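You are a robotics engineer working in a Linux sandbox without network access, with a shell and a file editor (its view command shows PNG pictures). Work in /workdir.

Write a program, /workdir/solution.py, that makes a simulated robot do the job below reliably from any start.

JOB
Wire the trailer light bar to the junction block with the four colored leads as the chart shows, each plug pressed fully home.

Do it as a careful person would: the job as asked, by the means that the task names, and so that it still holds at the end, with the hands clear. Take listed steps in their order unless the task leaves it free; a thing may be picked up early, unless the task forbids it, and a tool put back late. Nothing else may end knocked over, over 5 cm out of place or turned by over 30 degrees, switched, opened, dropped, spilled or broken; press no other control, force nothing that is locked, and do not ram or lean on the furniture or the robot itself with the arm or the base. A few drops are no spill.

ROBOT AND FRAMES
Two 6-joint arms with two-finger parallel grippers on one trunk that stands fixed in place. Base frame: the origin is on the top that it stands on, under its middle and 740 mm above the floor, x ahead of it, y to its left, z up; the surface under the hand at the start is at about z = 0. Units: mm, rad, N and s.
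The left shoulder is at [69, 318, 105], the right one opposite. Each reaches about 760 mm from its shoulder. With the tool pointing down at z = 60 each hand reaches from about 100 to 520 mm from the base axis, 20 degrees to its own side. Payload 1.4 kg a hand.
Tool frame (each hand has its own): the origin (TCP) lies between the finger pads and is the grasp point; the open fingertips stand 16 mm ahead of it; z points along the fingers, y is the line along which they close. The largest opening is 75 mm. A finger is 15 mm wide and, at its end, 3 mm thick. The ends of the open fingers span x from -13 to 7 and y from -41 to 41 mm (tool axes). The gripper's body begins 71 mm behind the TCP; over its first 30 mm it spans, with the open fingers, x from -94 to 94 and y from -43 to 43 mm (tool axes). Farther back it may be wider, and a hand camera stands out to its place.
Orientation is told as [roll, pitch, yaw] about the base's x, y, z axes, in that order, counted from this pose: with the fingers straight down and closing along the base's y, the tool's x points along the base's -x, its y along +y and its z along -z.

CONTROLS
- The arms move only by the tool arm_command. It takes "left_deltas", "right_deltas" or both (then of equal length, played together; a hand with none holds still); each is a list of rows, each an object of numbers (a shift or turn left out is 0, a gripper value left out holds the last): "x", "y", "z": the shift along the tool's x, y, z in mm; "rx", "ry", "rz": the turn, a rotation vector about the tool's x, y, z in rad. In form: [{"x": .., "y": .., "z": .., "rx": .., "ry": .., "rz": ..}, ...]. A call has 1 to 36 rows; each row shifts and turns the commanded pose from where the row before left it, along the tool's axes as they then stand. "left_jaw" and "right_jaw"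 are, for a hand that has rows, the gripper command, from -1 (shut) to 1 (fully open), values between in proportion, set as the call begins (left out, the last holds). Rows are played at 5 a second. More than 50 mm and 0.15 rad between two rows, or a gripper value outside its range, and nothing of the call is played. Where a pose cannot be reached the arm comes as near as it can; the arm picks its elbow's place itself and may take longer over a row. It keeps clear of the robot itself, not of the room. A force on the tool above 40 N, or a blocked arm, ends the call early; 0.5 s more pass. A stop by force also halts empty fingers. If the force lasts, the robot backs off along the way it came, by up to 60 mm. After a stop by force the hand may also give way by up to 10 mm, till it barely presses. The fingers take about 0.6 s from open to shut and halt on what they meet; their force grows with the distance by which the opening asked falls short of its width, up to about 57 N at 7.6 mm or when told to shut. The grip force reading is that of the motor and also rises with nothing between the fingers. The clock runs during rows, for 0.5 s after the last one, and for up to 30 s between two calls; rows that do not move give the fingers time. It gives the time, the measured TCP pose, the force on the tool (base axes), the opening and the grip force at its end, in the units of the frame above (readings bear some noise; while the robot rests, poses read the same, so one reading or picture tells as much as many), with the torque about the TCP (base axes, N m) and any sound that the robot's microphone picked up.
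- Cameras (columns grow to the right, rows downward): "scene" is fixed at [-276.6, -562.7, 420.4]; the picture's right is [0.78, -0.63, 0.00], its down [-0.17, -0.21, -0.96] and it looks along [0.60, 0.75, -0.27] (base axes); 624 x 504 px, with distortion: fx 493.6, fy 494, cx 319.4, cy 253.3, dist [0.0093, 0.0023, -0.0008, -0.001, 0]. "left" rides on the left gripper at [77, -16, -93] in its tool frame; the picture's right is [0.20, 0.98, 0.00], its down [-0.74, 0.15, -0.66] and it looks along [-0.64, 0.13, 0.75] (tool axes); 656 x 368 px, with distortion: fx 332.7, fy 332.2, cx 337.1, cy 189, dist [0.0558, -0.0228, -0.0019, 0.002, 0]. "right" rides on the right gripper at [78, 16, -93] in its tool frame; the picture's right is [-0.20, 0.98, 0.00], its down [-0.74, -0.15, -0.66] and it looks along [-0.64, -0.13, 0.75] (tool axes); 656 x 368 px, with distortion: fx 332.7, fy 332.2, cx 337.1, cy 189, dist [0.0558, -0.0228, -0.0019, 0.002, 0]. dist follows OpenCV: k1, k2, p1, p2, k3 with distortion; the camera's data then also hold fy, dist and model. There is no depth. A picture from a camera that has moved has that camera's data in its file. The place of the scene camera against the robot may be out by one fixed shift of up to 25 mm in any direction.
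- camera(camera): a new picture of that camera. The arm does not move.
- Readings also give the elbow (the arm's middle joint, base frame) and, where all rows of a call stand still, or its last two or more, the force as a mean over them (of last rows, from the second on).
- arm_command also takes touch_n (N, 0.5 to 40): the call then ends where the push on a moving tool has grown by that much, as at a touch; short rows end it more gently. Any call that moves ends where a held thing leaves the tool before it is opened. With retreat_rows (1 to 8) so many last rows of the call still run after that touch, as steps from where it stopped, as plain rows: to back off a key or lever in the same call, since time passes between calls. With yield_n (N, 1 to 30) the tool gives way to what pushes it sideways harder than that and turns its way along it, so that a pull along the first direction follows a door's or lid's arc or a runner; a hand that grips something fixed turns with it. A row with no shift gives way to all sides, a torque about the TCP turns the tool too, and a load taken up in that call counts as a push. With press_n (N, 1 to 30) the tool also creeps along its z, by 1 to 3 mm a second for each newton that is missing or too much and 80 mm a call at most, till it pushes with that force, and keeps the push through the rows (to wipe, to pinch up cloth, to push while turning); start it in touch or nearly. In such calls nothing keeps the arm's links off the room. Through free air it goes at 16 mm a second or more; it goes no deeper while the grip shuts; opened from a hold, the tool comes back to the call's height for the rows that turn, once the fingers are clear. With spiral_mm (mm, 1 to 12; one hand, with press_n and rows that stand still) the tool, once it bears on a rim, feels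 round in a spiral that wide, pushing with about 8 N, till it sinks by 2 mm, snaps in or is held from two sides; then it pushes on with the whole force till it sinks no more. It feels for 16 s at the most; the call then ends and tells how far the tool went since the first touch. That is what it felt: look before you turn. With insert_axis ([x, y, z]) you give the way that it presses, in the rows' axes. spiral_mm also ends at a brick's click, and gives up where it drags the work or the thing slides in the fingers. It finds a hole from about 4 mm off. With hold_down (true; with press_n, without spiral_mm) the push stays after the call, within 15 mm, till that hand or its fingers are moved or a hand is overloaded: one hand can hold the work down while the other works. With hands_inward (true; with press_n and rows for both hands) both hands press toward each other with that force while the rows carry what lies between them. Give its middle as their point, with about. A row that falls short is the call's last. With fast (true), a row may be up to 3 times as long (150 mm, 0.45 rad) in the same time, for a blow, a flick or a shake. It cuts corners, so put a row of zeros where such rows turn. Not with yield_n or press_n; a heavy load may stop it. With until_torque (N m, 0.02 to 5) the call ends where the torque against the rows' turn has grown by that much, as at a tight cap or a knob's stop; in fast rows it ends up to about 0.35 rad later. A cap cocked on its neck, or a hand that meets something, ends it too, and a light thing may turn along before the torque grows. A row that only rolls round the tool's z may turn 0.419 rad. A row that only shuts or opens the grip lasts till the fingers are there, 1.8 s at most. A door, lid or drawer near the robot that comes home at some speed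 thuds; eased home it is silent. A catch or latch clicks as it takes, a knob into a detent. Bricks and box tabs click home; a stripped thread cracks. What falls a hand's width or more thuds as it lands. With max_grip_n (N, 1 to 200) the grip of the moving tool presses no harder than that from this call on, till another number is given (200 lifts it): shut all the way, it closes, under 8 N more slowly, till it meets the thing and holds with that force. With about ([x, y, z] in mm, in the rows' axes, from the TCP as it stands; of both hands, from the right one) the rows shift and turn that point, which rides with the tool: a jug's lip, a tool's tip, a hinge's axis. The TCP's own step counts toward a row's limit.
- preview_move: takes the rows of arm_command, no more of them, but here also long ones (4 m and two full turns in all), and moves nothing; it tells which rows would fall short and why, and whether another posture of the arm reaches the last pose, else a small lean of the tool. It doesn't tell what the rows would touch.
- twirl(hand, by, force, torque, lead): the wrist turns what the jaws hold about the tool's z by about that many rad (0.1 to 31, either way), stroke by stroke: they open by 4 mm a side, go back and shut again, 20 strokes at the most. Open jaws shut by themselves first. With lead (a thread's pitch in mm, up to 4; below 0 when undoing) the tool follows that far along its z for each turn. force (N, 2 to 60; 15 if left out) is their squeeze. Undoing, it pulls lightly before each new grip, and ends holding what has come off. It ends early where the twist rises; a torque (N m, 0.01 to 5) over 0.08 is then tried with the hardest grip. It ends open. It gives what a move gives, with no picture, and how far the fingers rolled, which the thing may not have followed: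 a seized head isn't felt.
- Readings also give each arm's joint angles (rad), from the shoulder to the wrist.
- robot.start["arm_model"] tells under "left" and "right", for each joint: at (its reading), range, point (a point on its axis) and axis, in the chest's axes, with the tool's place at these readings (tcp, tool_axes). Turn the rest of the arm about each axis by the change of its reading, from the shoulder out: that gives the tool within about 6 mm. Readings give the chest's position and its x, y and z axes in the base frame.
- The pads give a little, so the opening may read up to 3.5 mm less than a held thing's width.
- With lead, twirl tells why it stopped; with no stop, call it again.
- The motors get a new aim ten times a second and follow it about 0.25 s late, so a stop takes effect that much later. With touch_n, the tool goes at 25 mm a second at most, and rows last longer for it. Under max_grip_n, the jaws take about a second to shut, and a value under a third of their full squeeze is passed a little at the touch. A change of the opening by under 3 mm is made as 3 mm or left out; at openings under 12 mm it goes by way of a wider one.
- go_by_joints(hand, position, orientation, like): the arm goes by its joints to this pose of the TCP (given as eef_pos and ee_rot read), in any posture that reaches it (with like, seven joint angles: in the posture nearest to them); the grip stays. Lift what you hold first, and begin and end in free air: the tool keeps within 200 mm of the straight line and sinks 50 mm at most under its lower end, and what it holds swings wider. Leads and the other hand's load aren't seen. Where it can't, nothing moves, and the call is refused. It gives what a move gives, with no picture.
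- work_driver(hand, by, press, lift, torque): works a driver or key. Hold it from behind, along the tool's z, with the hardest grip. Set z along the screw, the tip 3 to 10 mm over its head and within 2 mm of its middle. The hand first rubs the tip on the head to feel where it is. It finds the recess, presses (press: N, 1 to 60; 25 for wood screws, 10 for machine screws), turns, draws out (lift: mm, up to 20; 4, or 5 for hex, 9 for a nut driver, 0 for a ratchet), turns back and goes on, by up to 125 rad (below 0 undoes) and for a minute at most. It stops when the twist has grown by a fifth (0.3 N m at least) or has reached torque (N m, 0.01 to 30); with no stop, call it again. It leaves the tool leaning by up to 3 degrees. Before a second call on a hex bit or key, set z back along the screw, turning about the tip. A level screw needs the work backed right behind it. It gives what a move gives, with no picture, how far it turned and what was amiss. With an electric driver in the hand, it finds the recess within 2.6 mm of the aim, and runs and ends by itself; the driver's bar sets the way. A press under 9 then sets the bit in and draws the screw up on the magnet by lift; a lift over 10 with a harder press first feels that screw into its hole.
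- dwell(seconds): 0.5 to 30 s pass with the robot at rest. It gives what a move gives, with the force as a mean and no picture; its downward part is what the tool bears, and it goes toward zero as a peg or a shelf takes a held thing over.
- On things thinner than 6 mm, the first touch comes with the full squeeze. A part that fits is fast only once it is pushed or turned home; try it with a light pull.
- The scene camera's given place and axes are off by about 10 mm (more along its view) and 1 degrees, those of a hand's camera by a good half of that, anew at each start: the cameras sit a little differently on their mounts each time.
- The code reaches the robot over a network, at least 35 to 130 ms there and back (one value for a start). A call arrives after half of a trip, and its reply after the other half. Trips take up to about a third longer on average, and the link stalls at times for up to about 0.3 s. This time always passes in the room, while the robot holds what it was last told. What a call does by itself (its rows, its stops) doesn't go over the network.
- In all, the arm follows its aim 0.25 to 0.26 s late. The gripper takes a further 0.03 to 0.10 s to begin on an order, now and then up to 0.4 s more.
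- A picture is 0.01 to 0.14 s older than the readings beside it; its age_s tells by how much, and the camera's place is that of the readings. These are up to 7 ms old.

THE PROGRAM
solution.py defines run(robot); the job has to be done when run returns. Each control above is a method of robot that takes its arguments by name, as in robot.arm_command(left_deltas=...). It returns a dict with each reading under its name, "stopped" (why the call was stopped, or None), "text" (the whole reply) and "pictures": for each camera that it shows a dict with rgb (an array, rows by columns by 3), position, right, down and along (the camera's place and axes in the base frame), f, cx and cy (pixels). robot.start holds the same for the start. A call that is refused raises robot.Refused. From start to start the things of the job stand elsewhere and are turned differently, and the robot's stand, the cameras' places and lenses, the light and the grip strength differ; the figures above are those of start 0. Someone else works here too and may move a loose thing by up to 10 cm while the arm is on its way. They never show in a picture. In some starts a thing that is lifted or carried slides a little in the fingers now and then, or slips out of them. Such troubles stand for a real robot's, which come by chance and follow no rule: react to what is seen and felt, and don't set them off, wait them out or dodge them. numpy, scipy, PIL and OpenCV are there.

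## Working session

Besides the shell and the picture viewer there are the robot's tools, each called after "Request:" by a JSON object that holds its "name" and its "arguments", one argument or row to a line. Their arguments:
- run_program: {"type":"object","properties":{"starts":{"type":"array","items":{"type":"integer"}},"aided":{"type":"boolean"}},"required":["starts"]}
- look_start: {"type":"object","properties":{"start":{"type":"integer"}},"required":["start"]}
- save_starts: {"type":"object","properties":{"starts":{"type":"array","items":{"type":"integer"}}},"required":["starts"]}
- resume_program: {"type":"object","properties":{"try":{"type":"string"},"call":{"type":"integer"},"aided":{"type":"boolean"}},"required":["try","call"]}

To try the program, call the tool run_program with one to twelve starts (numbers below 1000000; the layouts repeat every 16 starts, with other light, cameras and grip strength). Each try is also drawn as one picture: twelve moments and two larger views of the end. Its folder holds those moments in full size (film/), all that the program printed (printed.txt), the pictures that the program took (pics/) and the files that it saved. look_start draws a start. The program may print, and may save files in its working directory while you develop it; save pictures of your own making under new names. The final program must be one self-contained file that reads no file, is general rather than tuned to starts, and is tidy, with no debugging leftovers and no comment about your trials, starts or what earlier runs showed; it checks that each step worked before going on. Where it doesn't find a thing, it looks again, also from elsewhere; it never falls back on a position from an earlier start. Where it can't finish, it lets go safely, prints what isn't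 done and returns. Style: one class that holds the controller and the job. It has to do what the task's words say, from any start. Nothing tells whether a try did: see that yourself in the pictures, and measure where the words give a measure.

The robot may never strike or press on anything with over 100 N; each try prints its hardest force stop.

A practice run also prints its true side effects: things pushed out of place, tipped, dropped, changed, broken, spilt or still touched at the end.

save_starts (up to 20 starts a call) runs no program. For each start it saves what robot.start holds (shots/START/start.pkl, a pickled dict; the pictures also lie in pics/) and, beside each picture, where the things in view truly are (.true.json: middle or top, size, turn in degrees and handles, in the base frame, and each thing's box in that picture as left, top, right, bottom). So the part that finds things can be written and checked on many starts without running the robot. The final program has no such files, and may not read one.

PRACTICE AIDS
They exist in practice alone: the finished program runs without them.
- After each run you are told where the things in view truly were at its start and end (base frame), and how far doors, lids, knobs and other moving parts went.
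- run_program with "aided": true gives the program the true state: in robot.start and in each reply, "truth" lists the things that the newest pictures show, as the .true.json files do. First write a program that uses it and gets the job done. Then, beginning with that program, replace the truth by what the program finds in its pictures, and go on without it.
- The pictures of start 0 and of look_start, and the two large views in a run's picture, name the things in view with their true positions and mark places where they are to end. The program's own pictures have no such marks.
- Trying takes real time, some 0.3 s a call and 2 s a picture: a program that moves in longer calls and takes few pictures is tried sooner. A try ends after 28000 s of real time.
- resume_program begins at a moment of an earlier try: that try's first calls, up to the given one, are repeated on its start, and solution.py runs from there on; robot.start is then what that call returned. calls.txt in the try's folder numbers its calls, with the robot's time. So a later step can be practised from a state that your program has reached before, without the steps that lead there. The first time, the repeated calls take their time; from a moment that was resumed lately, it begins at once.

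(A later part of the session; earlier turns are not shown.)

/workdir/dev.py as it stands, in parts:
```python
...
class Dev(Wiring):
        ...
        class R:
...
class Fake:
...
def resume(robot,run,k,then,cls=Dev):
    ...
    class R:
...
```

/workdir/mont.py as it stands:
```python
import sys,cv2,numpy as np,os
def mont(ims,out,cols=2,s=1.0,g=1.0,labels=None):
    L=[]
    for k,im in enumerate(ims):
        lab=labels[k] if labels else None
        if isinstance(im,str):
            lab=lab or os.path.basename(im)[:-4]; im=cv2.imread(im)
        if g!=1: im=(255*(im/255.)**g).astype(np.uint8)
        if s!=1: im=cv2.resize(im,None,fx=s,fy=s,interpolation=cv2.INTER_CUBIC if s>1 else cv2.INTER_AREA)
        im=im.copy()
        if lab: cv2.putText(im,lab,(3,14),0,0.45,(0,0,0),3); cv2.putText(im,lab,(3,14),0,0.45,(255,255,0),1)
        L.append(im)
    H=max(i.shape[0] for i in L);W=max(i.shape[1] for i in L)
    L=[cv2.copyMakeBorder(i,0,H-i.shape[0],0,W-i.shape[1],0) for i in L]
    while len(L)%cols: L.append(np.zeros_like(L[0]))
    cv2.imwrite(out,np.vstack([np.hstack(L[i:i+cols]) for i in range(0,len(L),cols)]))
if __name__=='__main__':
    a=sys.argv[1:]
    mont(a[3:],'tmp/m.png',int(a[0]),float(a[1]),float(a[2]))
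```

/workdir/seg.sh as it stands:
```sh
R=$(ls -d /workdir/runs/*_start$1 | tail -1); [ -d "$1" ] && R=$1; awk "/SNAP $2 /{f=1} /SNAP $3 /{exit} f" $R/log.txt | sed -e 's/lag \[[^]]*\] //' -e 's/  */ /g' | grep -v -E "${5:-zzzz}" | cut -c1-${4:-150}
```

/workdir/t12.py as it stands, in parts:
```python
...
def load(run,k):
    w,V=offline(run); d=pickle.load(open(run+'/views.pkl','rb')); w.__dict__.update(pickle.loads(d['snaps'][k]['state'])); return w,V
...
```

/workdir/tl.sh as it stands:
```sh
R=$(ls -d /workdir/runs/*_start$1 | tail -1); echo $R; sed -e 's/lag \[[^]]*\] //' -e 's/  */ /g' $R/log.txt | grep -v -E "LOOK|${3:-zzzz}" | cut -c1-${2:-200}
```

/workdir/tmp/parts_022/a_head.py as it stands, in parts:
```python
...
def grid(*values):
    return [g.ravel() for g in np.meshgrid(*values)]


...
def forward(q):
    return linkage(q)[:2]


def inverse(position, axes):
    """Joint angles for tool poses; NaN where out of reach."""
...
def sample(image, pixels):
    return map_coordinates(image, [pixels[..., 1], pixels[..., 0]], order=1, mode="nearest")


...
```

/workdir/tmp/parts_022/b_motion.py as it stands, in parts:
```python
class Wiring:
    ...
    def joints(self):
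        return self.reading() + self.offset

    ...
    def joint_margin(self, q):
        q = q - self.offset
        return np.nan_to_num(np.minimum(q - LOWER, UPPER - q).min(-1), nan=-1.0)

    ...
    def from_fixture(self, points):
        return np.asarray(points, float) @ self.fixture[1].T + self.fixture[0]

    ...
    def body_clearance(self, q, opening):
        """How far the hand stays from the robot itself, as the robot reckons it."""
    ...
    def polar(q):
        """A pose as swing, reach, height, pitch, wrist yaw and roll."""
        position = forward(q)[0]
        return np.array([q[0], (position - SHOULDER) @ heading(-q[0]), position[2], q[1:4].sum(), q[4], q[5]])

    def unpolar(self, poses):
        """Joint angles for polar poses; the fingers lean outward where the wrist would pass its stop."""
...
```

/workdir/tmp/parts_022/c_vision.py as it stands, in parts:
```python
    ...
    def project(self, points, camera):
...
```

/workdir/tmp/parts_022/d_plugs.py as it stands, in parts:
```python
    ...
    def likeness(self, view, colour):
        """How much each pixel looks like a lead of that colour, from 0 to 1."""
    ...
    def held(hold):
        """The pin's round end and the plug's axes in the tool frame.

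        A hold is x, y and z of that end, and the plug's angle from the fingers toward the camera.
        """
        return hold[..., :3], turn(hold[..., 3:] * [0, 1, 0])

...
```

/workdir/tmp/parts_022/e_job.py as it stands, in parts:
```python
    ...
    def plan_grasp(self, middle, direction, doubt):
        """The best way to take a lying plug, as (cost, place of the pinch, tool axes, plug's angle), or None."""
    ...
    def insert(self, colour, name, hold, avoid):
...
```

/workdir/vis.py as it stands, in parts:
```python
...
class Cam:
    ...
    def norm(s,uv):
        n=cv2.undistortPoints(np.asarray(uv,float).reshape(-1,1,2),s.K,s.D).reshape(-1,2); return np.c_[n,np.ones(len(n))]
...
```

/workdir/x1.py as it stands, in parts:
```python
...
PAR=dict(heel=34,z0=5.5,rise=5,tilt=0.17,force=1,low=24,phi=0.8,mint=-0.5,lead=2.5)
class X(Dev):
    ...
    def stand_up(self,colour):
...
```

View /workdir/tmp/m.png

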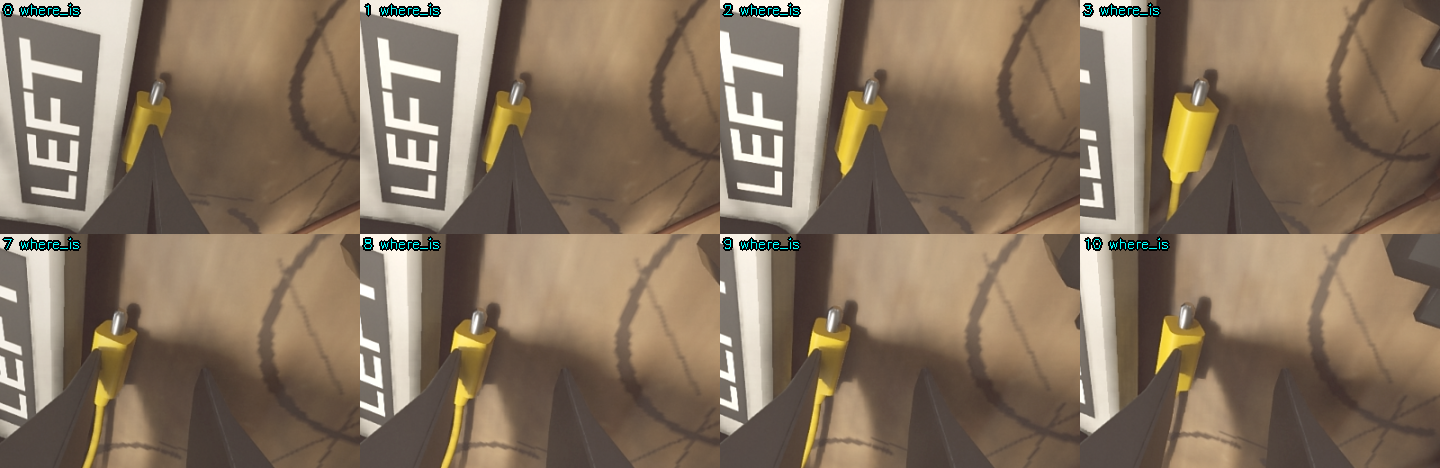

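```bash
cd /workdir; cat > solution.py <<'E'
import sys; sys.path.insert(0,'/workdir')
from x1 import *
PAR.update(mint=-0.27,lead=3,z0=4.5,rise=7)
def run(robot): resume(robot,'022_start17',20,lambda w,c:w.stand_up(c),X)
E
```

```text
(no output)
```

Request:
{"name": "resume_program", "arguments": {
  "try": "022_start17",
  "call": 264,
  "aided": true
}}

```text
start 17: the program ran to its end; ended at 466 s after 17 calls; force stops 0; side effects: bar lead white a is still touched; bar lead white is still touched; picture: runs/027_start17/film.png
truly, at the start (base frame, mm): white lamp lead middle [191.0, -41.0, 4.0]; white bullet plug middle [145.0, 84.0, 7.0], turned 14.0 degrees; white bullet plug middle [187.0, 91.0, 7.0], turned 18.0 degrees; brown lamp lead middle [132.0, 559.0, 3.0]; brown bullet plug middle [186.0, 438.0, 7.0], turned -176.0 degrees; brown bullet plug middle [221.0, 461.0, 7.0], turned 75.0 degrees; yellow lamp lead middle [287.0, 560.0, 3.0]; yellow bullet plug middle [264.0, 429.0, 7.0], turned 126.0 degrees; yellow bullet plug middle [306.0, 429.0, 7.0], turned 152.0 degrees; green lamp lead middle [258.0, -29.0, 3.0]
truly, at the end (base frame, mm): white lamp lead middle [254.0, 47.0, 41.0]; white bullet plug middle [223.0, 140.0, 58.0], turned -90.0 degrees; white bullet plug middle [163.0, 137.0, 8.0], turned -120.0 degrees; brown lamp lead middle [327.0, 385.0, 47.0]; brown bullet plug middle [258.0, 293.0, 54.0], turned -149.0 degrees; brown bullet plug middle [272.0, 377.0, 10.0], turned 150.0 degrees; yellow lamp lead middle [314.0, 385.0, 58.0]; yellow bullet plug middle [258.0, 247.0, 54.0], turned -144.0 degrees; yellow bullet plug middle [416.0, 420.0, 54.0], turned -109.0 degrees; green lamp lead middle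 [314.0, 84.0, 108.0]; green bullet plug middle [258.0, 201.0, 54.0], turned -59.0 degrees; green bullet plug middle [416.0, 120.0, 54.0], turned -69.0 degrees; light bar chart middle [596.0, 253.0, 133.0], turned -91.0 degrees
```

```bash
cd /workdir; sh tl.sh 17 200 travel; sh seg.sh 16 18 23 170 "LOOK|rise" | head -70
```

```text
/workdir/runs/027_start17
 PLAN [(6.0, -1.0, -34.0, 0.0, 16.0, -0.27), (7.4, -1.0, -34.0, 0.12, 24.0, -0.15), (8.5, -1.0, 9.0, 0.0, 4.0, -0.27), (8.7, -1.0, 9.0, 0.12, 12.0, -0.15), (8.8, -1.0, -34.0, 0.24, 33.0, -0.03)] [ 9. 
 . 1 stand_up<<lambda> t 454.8 p [250.4 149.1 29.8] F [1.3, -1.5, 0.3] o 13.8 5.5 
 TELL start c [ 6.6 -1.5 11.5] phi 63 hand tilt -16 a 79 nail [ -33.9 -120.8 12.9] o 13.8 5.5
 . 6 stand_up<<lambda> t 457.1 p [251.3 158.2 42. ] F [-1.2, -2.4, -0.8] o 13.8 5.0 
 TELL half c [ 0.2 -2.3 15.1] phi 52 hand tilt -5 a 57 nail [ -33.1 -108.4 25.6] o 13.8 5.0
 . 6 stand_up<<lambda> t 459.5 p [251.5 167.6 51. ] F [-1.0, -2.0, -0.5] o 13.8 4.6 
 TELL circle c [-7.5 -2.7 19.1] phi 30 hand tilt 9 a 21 nail [-32.7 -95.2 36.2] o 13.8 4.6
 . 4 stand_up<<lambda> t 460.9 p [252.8 168.9 51. ] F [0.5, -6.5, 2.8] o 13.8 5.0 
 TELL pushed c [-8.8 -4. 18.8] phi 29 hand tilt 9 a 20 nail [-31.5 -93.9 36.3] o 13.8 5.0
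 . 5 stand_up<<lambda> t 462.6 p [249.6 167.3 40.1] F [0.5, -2.6, 7.1] o 13.8 5.2 
 TELL lowered c [-7. -1.5 18.3] phi 30 hand tilt 9 a 21 nail [-34.9 -95.5 25.3] o 13.8 5.2
 . 1 grip<stand_up t 464.0 p [249.6 167.2 40. ] F [1.3, -3.8, 8.4] o 13.1 58.9 
 . 1 unload<stand_up t 464.8 p [248.9 166.1 39.7] F [-1.5, 0.1, 1.6] o 13.1 58.8 
 . 4 stand_up<<lambda> t 466.2 p [249. 147. 75.4] F [-0.9, -0.5, -1.7] o 13.1 58.9 
 HOLD 5 [ 1.3 -0.2 35.8] 20 edge 0.55 c [-5.9 -0.2 15.6] tilt 20 truth [-5.7 -0.9 17.4] 21
real time 52 calls 223 band [ 5.533 9.784 10.387 7.148 7.551 4.233]
SNAP 18 call 244 connect ['white', 'GROUND']
 . 16 travel<view_of t 400.2 p [131.3 137.9 177.5] F [-0.4, -0.7, 1.8] o 24.9 0.0 
PICK white [-115. -163. 7.] 121 cost 0.0 angle 61 lean 0
 . 17 travel<approach t 411.4 p [139.2 99.8 68.9] F [0.1, -1.0, 0.7] o 24.9 0.1 
 find 44 white [(0.91, [-116, -159, 8], 120), (0.87, [-79, -135, 7], 122)] truth [([-113, -159, 7], 90), ([-77, -137, 7], 90)]
 . 2 approach<pick t 413.7 p [138.3 105.1 40.9] F [0.3, 1.1, 0.2] o 24.9 0.0 
 find 45 white [(0.88, [-116, -158, 7], 122), (0.81, [-79, -135, 6], 121)] truth [([-113, -159, 7], 90), ([-77, -137, 7], 90)]
 . 1 pick<pick t 415.6 p [138.9 106.4 33.8] F [-1.3, -0.8, 0.9] o 24.9 0.1 
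 . 3 pick<pick t 416.9 p [137.4 105.9 21.5] F [1.7, -0.6, 5.6] o 24.9 0.0 
 . 1 grip<close_on t 419.4 p [135.8 105.3 21.5] F [0.4, -0.7, 5.3] o 13.5 15.7 
 . 4 pick<pick t 420.8 p [153.7 83.8 53. ] F [-0.6, 1.8, -0.6] o 13.5 16.0 
 HOLD 46 [19.6 -0.2 23. ] 60 edge 0.59 c [ 1. -0.2 12.2] tilt 88 truth [-2.5 1.9 14.8] 89
SNAP 19 call 255 stand_up ['white']
 . 5 travel<carry t 422.7 p [184.5 106.3 78.7] F [2.2, -3.0, 0.6] o 13.5 15.8 
 . 4 travel<carry t 424.1 p [207.7 132.9 79.4] F [1.3, -1.6, 0.0] o 13.5 15.7 
 . 4 travel<carry t 425.4 p [216.7 146. 41.5] F [-0.9, -0.7, 0.8] o 13.5 16.1 
 . 1 stand_up<stand_up t 427.2 p [216.9 152.7 38.1] F [0.8, -0.9, -0.2] o 13.9 5.9 
 . 15 stand_up<stand_up t 430.8 p [216.3 166.9 38.4] F [0.6, -7.2, 2.9] o 13.9 4.2 
 . 1 grip<stand_up t 432.1 p [216.6 167. 38.4] F [0.0, -7.2, 3.6] o 12.9 56.8 
 . 3 unload<stand_up t 433.3 p [217.5 165.3 38.6] F [-0.4, -0.8, -0.2] o 12.9 57.0 
 . 4 stand_up<stand_up t 434.6 p [218.5 145.7 76.3] F [-1.2, -0.1, -1.5] o 12.9 57.1 
 HOLD 47 [ 1.5 -0.2 33.4] 25 edge 0.49 c [-7.6 -0.2 14. ] tilt 25 truth [-7.7 1.4 16.5] 27
 GAP 1.8 True
SNAP 20 call 264 insert ['white', 'GROUND']
INSERT white GROUND
 . 5 travel<insert t 436.4 p [233.8 143.7 164. ] F [-2.7, 2.1, -2.4] o 12.9 57.4 
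 . 5 travel<insert t 438.0 p [306.4 161.4 164.8] F [-1.0, 0.4, -0.6] o 12.9 56.9 
 . 5 travel<insert t 439.6 p [385.2 213.5 164.8] F [0.7, -0.7, 0.2] o 12.9 57.1 
 . 4 travel<insert t 441.0 p [401.7 228.5 91.5] F [1.2, -0.4, 1.7] o 12.9 57.1 
 HOLD 48 [ 1.6 -0.4 33.8] 26 edge 0.5 c [-7.8 -0.4 14.4] tilt 0 truth [-6.8 0.6 13. ] 1
 RING (array([-0.3, -0.4, 0. ]), 32)
 . 5 probe<probe t 442.8 p [396. 224. 78.6] F [-0.2, 0.4, 0.5] o 12.9 57.7 
 . 4 probe<probe t 444.2 p [396.1 223.4 73.7] F [-0.1, 1.9, 4.8] o 12.9 56.6 
 PROBE h -0.8 off -1.0 -0.6 F 4.8
 . 4 probe<probe t 446.5 p [402.4 228. 79. ] F [0.3, 0.1, 1.2] o 12.9 57.1 
 . 5 probe<probe t 448.1 p [403. 227.1 73.5] F [1.2, 1.0, 7.1] o 12.9 57.1 
 PROBE h -0.6 off -2.1 -1.1 F 7.1
 . 3 probe<probe t 450.2 p [403. 228.6 76.6] F [-0.8, -0.4, 0.1] o 12.9 57.4 
 . 4 probe<probe t 451.6 p [402.7 226.9 73.3] F [0.8, 1.0, 7.7] o 12.9 57.3 
 PROBE h -0.8 off -2.0 -0.8 F 7.7
 . 3 probe<probe t 453.7 p [400.2 229.3 77.1] F [1.1, -0.8, 0.7] o 12.9 57.0 
 . 4 probe<probe t 455.1 p [400.1 227.1 72.1] F [1.8, 0.5, 5.1] o 12.9 56.7 
 PROBE h -1.9 off -2.3 1.3 F 5.1
 . 3 probe<probe t 457.2 p [402.2 227.2 77.4] F [-0.7, 0.4, -0.4] o 12.9 57.2 
 . 4 probe<probe t 458.6 p [403.1 227.2 73.5] F [0.5, 0.9, 7.2] o 12.9 56.8 
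 PROBE h -0.6 off 0.0 -1.2 F 7.2
 . 3 probe<probe t 460.7 p [399. 226.4 75.4] F [-0.7, 0.2, 0.2] o 12.9 56.6 
 . 3 probe<probe t 461.8 p [400.4 227.7 72.3] F [1.2, 0.3, 5.0] o 12.9 56.9 
 PROBE h -1.8 off 0.1 -1.9 F 5.0
 . 3 probe<probe t 463.9 p [403.6 229.3 78.4] F [-0.6, -0.1, 1.4] o 12.9 57.5 
 . 5 probe<probe t 465.5 p [404.1 229.8 73.3] F [-1.9, 0.0, 4.1] o 12.9 57.3 
 PROBE h -0.7 off -0.8 -1.1 F 4.1
 . 4 probe<probe t 467.8 p [398.9 231.4 76.6] F [0.4, -0.4, 0.6] o 12.9 57.0 
 . 4 probe<probe t 469.2 p [400.2 228.6 72.3] F [0.1, -0.4, 4.1] o 12.9 57.2 
 PROBE h -1.7 off -3.3 0.3 F 4.1
 . 3 probe<probe t 471.3 p [403.6 225.2 77.3] F [-1.0, 0.4, 0.9] o 12.9 57.1 
 . 4 probe<probe t 472.7 p [404.7 225.8 73.9] F [0.5, 0.7, 5.3] o 12.9 57.1 
 PROBE h -0.2 off 0.0 -1.6 F 5.3
FAILED white GROUND az 130 t 475.4
SNAP 21 call 297 insert ['white', 'GROUND']
INSERT white GROUND
 . 5 travel<insert t 477.0 p [405. 225.3 162.9] F [2.1, -0.1, 0.8] o 12.9 57.2 
 . 5 travel<insert t 478.6 p [398.7 222. 164.4] F [2.4, -0.2, 0.0] o 12.9 56.7 
 . 4 travel<insert t 479.9 p [396.4 219.9 90.8] F [-0.4, -0.3, 1.6] o 12.9 57.2 
 HOLD 49 [ 1.8 0. 33.5] 26 edge 0.45 c [-7.8 0. 14.2] tilt 1 truth [-6.9 3.1 13.3] 1
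 RING (array([ 0.1, -2.2, 0. ]), 32)
 . 5 probe<probe t 481.8 p [394.7 211.9 77.1] F [0.6, 0.0, 2.4] o 12.9 57.8 
 . 3 probe<probe t 482.9 p [394.8 211.5 73.5] F [-1.0, 0.8, 7.6] o 12.9 57.6 
 PROBE h -0.7 off 0.2 0.3 F 7.6
 . 4 probe<probe t 485.3 p [397.5 218.3 75.7] F [0.3, -0.2, 1.0] o 12.9 56.6 
```

```bash
cd /workdir; python - <<'E'
import re,glob,collections
ok=[];no=[];first=[];cnt=collections.Counter()
for f in sorted(glob.glob('runs/02[2]_start*/log.txt'))+sorted(glob.glob('runs/018_start*/log.txt')):
    L=[l for l in open(f) if l.startswith(('  PROBE','  PRESS','INSERT','DONE','FAILED'))]; n=0
    for a,b,c in zip(L,L[1:],L[2:]+['']):
        if b.startswith('  PROBE'):
            m=re.match(r'  PROBE h (\S+) off (\S+) (\S+) F (\S+)',b); v=tuple(map(float,m.groups()))
            if a.startswith('INSERT'): first.append(v); n=0
            else:
                n+=1
                if c.startswith('  PRESS True'): ok.append(v); cnt[n]+=1
                else: no.append(v+(c[:13],))
import numpy as np
print('first',np.percentile([v[0] for v in first],[0,10,50,90,100]),np.percentile([v[3] for v in first],[10,50,90]))
print('ok h',np.percentile([v[0] for v in ok],[0,10,25,50,75,90,100]),'F',np.percentile([v[3] for v in ok],[10,50,90]),cnt)
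print('ok off',np.mean([v[1:3] for v in ok],0),np.std([v[1:3] for v in ok],0))
print('no',sorted(v[0] for v in no)); print([v for v in no if 'PRESS' in v[4]])
E
sh seg.sh 16 1 3 170 "LOOK|travel" | tail -14
```

```text
first [-6.4  -1.03 -0.2   0.63  2.1 ] [3.54 6.35 8.45]
ok h [-3.9 -3.2 -2.9 -2.6 -2.3 -2.1 -2. ] F [3.8  5.3  6.74] Counter({1: 62, 2: 9, 3: 5, 7: 1, 5: 1, 4: 1})
ok off [-0.13037975  0.10253165] [0.85482316 0.75757352]
no [-7.7, -7.2, -7.2, -7.1, -7.0, -6.9, -6.8, -6.8, -6.8, -6.8, -6.6, -6.6, -6.5, -6.5, -6.4, -6.2, -2.0, -2.0, -2.0, -2.0, -2.0, -1.9, -1.9, -1.9, -1.9, -1.9, -1.9, -1.9, -1.9, -1.9, -1.8, -1.8, -1.8, -1.8, -1.8, -1.8, -1.8, -1.8, -1.7, -1.7, -1.7, -1.7, -1.7, -1.6, -1.6, -1.6, -1.6, -1.6, -1.6, -1.6, -1.5, -1.5, -1.4, -1.4, -1.4, -1.4, -1.2, -1.0, -1.0, -1.0, -0.9, -0.8, -0.8, -0.7, -0.7, -0.6, -0.6, -0.6, -0.6, -0.6, -0.6, -0.6, -0.6, -0.6, -0.6, -0.6, -0.6, -0.5, -0.5, -0.5, -0.4, -0.4, -0.4, -0.4, -0.4, -0.4, -0.4, -0.3, -0.3, -0.3, -0.3, -0.2, -0.2, -0.2, -0.2, -0.2, -0.2, -0.1, -0.1, -0.1, -0.0, -0.0, -0.0, -0.0]
[(-6.2, 0.3, -0.0, 2.9, '  PRESS False'), (-6.4, 0.8, -1.3, 2.5, '  PRESS False'), (-6.6, 0.9, -0.4, 3.5, '  PRESS False'), (-6.5, 0.2, -0.6, 2.6, '  PRESS False'), (-6.5, 0.0, -0.8, 2.3, '  PRESS False'), (-6.6, -0.1, -1.5, 2.1, '  PRESS False'), (-6.8, 1.4, -1.1, 2.7, '  PRESS False'), (-6.8, 0.3, -1.4, 3.8, '  PRESS False'), (-6.8, -0.2, 0.1, 2.5, '  PRESS False'), (-6.9, 0.3, 1.0, 1.7, '  PRESS False'), (-6.8, 1.2, 0.1, 3.7, '  PRESS False'), (-7.1, 0.3, -0.2, 1.3, '  PRESS False'), (-7.2, -0.2, 1.5, 4.1, '  PRESS False'), (-7.0, -0.5, 0.3, 1.3, '  PRESS False'), (-7.7, 0.6, -0.8, 3.3, '  PRESS False'), (-7.2, 1.1, -0.4, 4.2, '  PRESS False')]
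 . 5 probe<probe t 76.3 p [412. 404.7 78.5] F [-0.3, -0.2, 0.2] o 12.9 57.6 
 . 4 probe<probe t 77.6 p [411.5 406.1 74.5] F [0.6, -0.3, 5.5] o 12.9 57.2 
 PROBE h -0.4 off -0.3 -0.9 F 5.5
 . 2 rise<insert t 78.6 p [409.4 406.1 79.5] F [0.3, 0.4, -0.3] o 12.9 57.1 
 . 3 probe<probe t 79.8 p [404.4 408.4 76.9] F [0.9, -0.9, 0.8] o 12.9 56.8 
 . 4 probe<probe t 81.1 p [405.1 407.6 72.1] F [0.1, 0.2, 3.4] o 12.9 57.3 
 PROBE h -2.9 off 1.2 -0.1 F 3.4
 . 8 push<press t 83.3 p [402.2 406.5 61.9] F [0.0, 0.9, 18.5] o 12.9 57.1 ['heard: snap']
 . 3 push<press t 84.5 p [399.5 405.3 56.6] F [0.6, 0.9, 23.9] o 12.9 56.7 
 . 3 unload<press t 85.7 p [404.9 407.4 64.8] F [-2.0, -0.7, 3.9] o 12.9 56.8 
 PRESS True heard: snap depth -10.1
 . 1 grip<insert t 87.0 p [404.9 407.3 64.8] F [-1.9, -0.1, 1.5] o 25.1 0.0 
 . 8 rise<insert t 89.2 p [405.3 407.5 108.9] F [-0.6, 0.7, -1.7] o 25.1 0.0 
DONE yellow LEFT az 245 t 89.2
```

```bash
cd /workdir; sh seg.sh 22 12 13 190; sh seg.sh 20 10 11 190; sh seg.sh 17 53 54 190; cat > t13.py <<'E'
from t12 import *
w,V=load('runs/022_start19',19)
v=V[44]; w.reading=lambda: v['q']
m=w.from_fixture([-114.,-198,7]); pl=w.plan_grasp(m,np.radians(115),0)
goal=inverse(pl[1]+50*UP-pl[2]@PINCH,pl[2])
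print(w.polar(w.joints()),w.polar(goal),w.body_clearance(goal[None],25),w.body_clearance(w.joints()[None],25))
a, b = w.polar(w.joints()), w.polar(goal)
for reach in (0,170,210,250,290):
            lifted = [np.maximum(p, [-9, 0, 165, -9, -9, -9]) for p in (a, b)]
            outward = [np.maximum(p, [-9, reach, 0, -9, -9, -9]) for p in lifted]
            stops = [a, lifted[0], outward[0], outward[1], lifted[1], b]
            poses = []
            for p, n in zip(stops, stops[1:]):
                length = np.linalg.norm((n - p) * [max(p[1], n[1], 250), 1, 1, 200, 250, 250])
                count = int(np.ceil(length / (36)))
                poses += [p + (n - p) * (i + 1) / count for i in range(count)]
            path = w.unpolar(np.array(poses or [b]))
            print(reach,w.joint_margin(path).round(2),w.body_clearance(path,25).round())
            if reach==290: break
E
python t13.py | head -4
```

```text
SNAP 12 call 167 connect ['brown', 'TAIL']
 . 8 travel<view_of t 299.5 p [198.3 388.6 169.1] F [0.3, 0.6, 1.7] o 25.0 0.1 
 LOOK 43 view_of
 . 7 travel<view_of t 301.9 p [137.1 436.1 158.6] F [1.7, 0.9, 2.1] o 25.0 0.1 
 LOOK 44 view_of
 . 7 travel<view_of t 305.1 p [224.6 472.5 153. ] F [-1.4, -0.5, 1.5] o 25.0 0.0 
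 LOOK 45 view_of
 . 7 travel<view_of t 309.5 p [267.7 316.6 155.7] F [-0.1, 0.8, 1.8] o 25.0 0.0 
 LOOK 46 view_of
 . 13 travel<view_of t 315.4 p [ 40.1 505. 157.3] F [-1.9, 1.3, 1.0] o 25.0 0.0 
 LOOK 47 view_of
PICK brown [-52. 105. 8.] 194 cost 6.59 angle 61 lean -17
 . 23 travel<approach t 327.8 p [200.6 384. 74.2] F [-0.2, 0.5, 0.6] o 25.0 0.1 
 LOOK 48 approach
 find 48 brown [(0.76, [-51, 101, 8], 188)] truth [([-2, 23, 54], 0), ([-51, 102, 7], 90)]
 . 23 travel<approach t 337.8 p [201.6 375.1 56.9] F [-11.3, 1.4, 21.5] o 25.0 0.4 
 . 23 travel<approach t 347.2 p [199.2 384.7 74.7] F [-0.3, -0.5, 0.6] o 25.0 0.1 
TROUBLE a lead caught on the way
 . 1 unload<let_go t 347.9 p [199. 384.8 74.7] F [0.9, 0.2, 1.1] o 25.0 0.0 
 . 1 grip<let_go t 349.1 p [199. 384.8 74.7] F [0.4, 0.3, 0.6] o 25.0 0.1 
[  1.817 174.135 174.832   3.195   2.093  -1.483] [  1.193 251.718  70.26    3.491   1.551   0.055] [64.155] [18.567]
0 [0.08 0.06 0.04 0.03 0.03 0.03 0.03 0.03 0.03 0.03 0.03 0.03 0.03 0.03 0.03 0.12] [  5.  -5. -10.  -8.  -1.  -3.  -3.   2.  12.  25.  41.  55.  61.  62.  64.  64.]
170 [0.08 0.06 0.04 0.03 0.03 0.03 0.03 0.03 0.03 0.03 0.03 0.03 0.03 0.03 0.03 0.12] [  5.  -5. -10.  -8.  -1.  -3.  -3.   2.  12.  25.  41.  55.  61.  62.  64.  64.]
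210 [0.14 0.11 0.08 0.05 0.03 0.03 0.03 0.03 0.03 0.03 0.03 0.03 0.03 0.03 0.03 0.03 0.12] [-17. -27. -31. -28. -20. -15. -14.  -9.   1.  13.  27.  43.  55.  61.  62.  64.  64.]
```

```bash
cd /workdir; cat > t14.py <<'E'
from t12 import *
import collections
res=collections.defaultdict(list)
for s in range(16,24):
    w,V=load(f'runs/022_start{s}',1)
    for v in V:
        if 'hold' not in v: continue
        w.offset=v['offset']; w.mount=v['mount']; p,R=forward(v['q']+w.offset); sh=w.fixture[0]-[259.5,270,0]
        T=sorted([t for t in v['truth'] if 'plug' in t['name']],key=lambda t:np.linalg.norm(np.array(t['centre'])+sh-p))
        if not T: continue
        c=T[0]['name'].split()[0]; ball,ax=w.held(v['hold'])
        y,z=grid([-3,0,3],[0,4,8,11]); pts=ball+np.c_[np.full(12,7),y,z-BALL]@ax.T
        px=w.project(pts,w.mount); L={k:sample(w.likeness(v,k),px).mean() for k in CHART}
        err=np.linalg.norm(R.T@(np.array(T[0]['centre'])+sh-p)-(ball-BALL*ax[:,2]))
        res[c].append((L[c],max(L[k] for k in L if k!=c),s,v['id'],err))
for c,r in res.items():
    r=np.array(r); print(c,len(r),'own',np.percentile(r[:,0],[0,2,10,50]).round(2),'other',np.percentile(r[:,1],[50,90,98,100]).round(2)); print(r[np.argsort(r[:,0]-r[:,1])[:4]].round(2).tolist())
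E
python t14.py
```

```text
Traceback (most recent call last):
  File "/workdir/t14.py", line 15, in <module>
    res[c].append((L[c],max(L[k] for k in L if k!=c),s,v['id'],err))
                                                       ~^^^^^^
KeyError: 'id'
```

```bash
cd /workdir; sed -i "s/for v in V:/for i,v in enumerate(V):/; s/v\['id'\]/i/" t14.py; python t14.py
```

```text
yellow 92 own [0.67 0.81 0.88 1.  ] other [0.   0.   0.01 0.1 ]
[[0.67, 0.03, 21.0, 17.0, 2.37], [0.82, 0.1, 17.0, 196.0, 16.06], [0.76, 0.0, 21.0, 22.0, 9.17], [0.84, 0.0, 17.0, 113.0, 4.49]]
brown 44 own [0.55 0.66 0.94 1.  ] other [0.   0.   0.06 0.29]
[[0.55, 0.29, 20.0, 217.0, 1.59], [0.67, 0.03, 19.0, 28.0, 1.53], [0.77, 0.01, 17.0, 214.0, 4.72], [0.91, 0.01, 20.0, 75.0, 2.62]]
green 55 own [0.8  0.82 0.94 1.  ] other [0.   0.03 0.15 0.24]
[[0.82, 0.24, 22.0, 69.0, 1.77], [0.8, 0.15, 17.0, 45.0, 1.8], [0.86, 0.13, 22.0, 53.0, 2.42], [0.94, 0.1, 22.0, 54.0, 2.68]]
white 74 own [0.   0.   0.21 0.92] other [0.   0.   0.05 0.4 ]
[[0.0, 0.0, 16.0, 91.0, 2.32], [0.0, 0.0, 20.0, 262.0, 2.83], [0.0, 0.0, 19.0, 69.0, 2.93], [0.0, 0.0, 23.0, 53.0, 1.5]]
```

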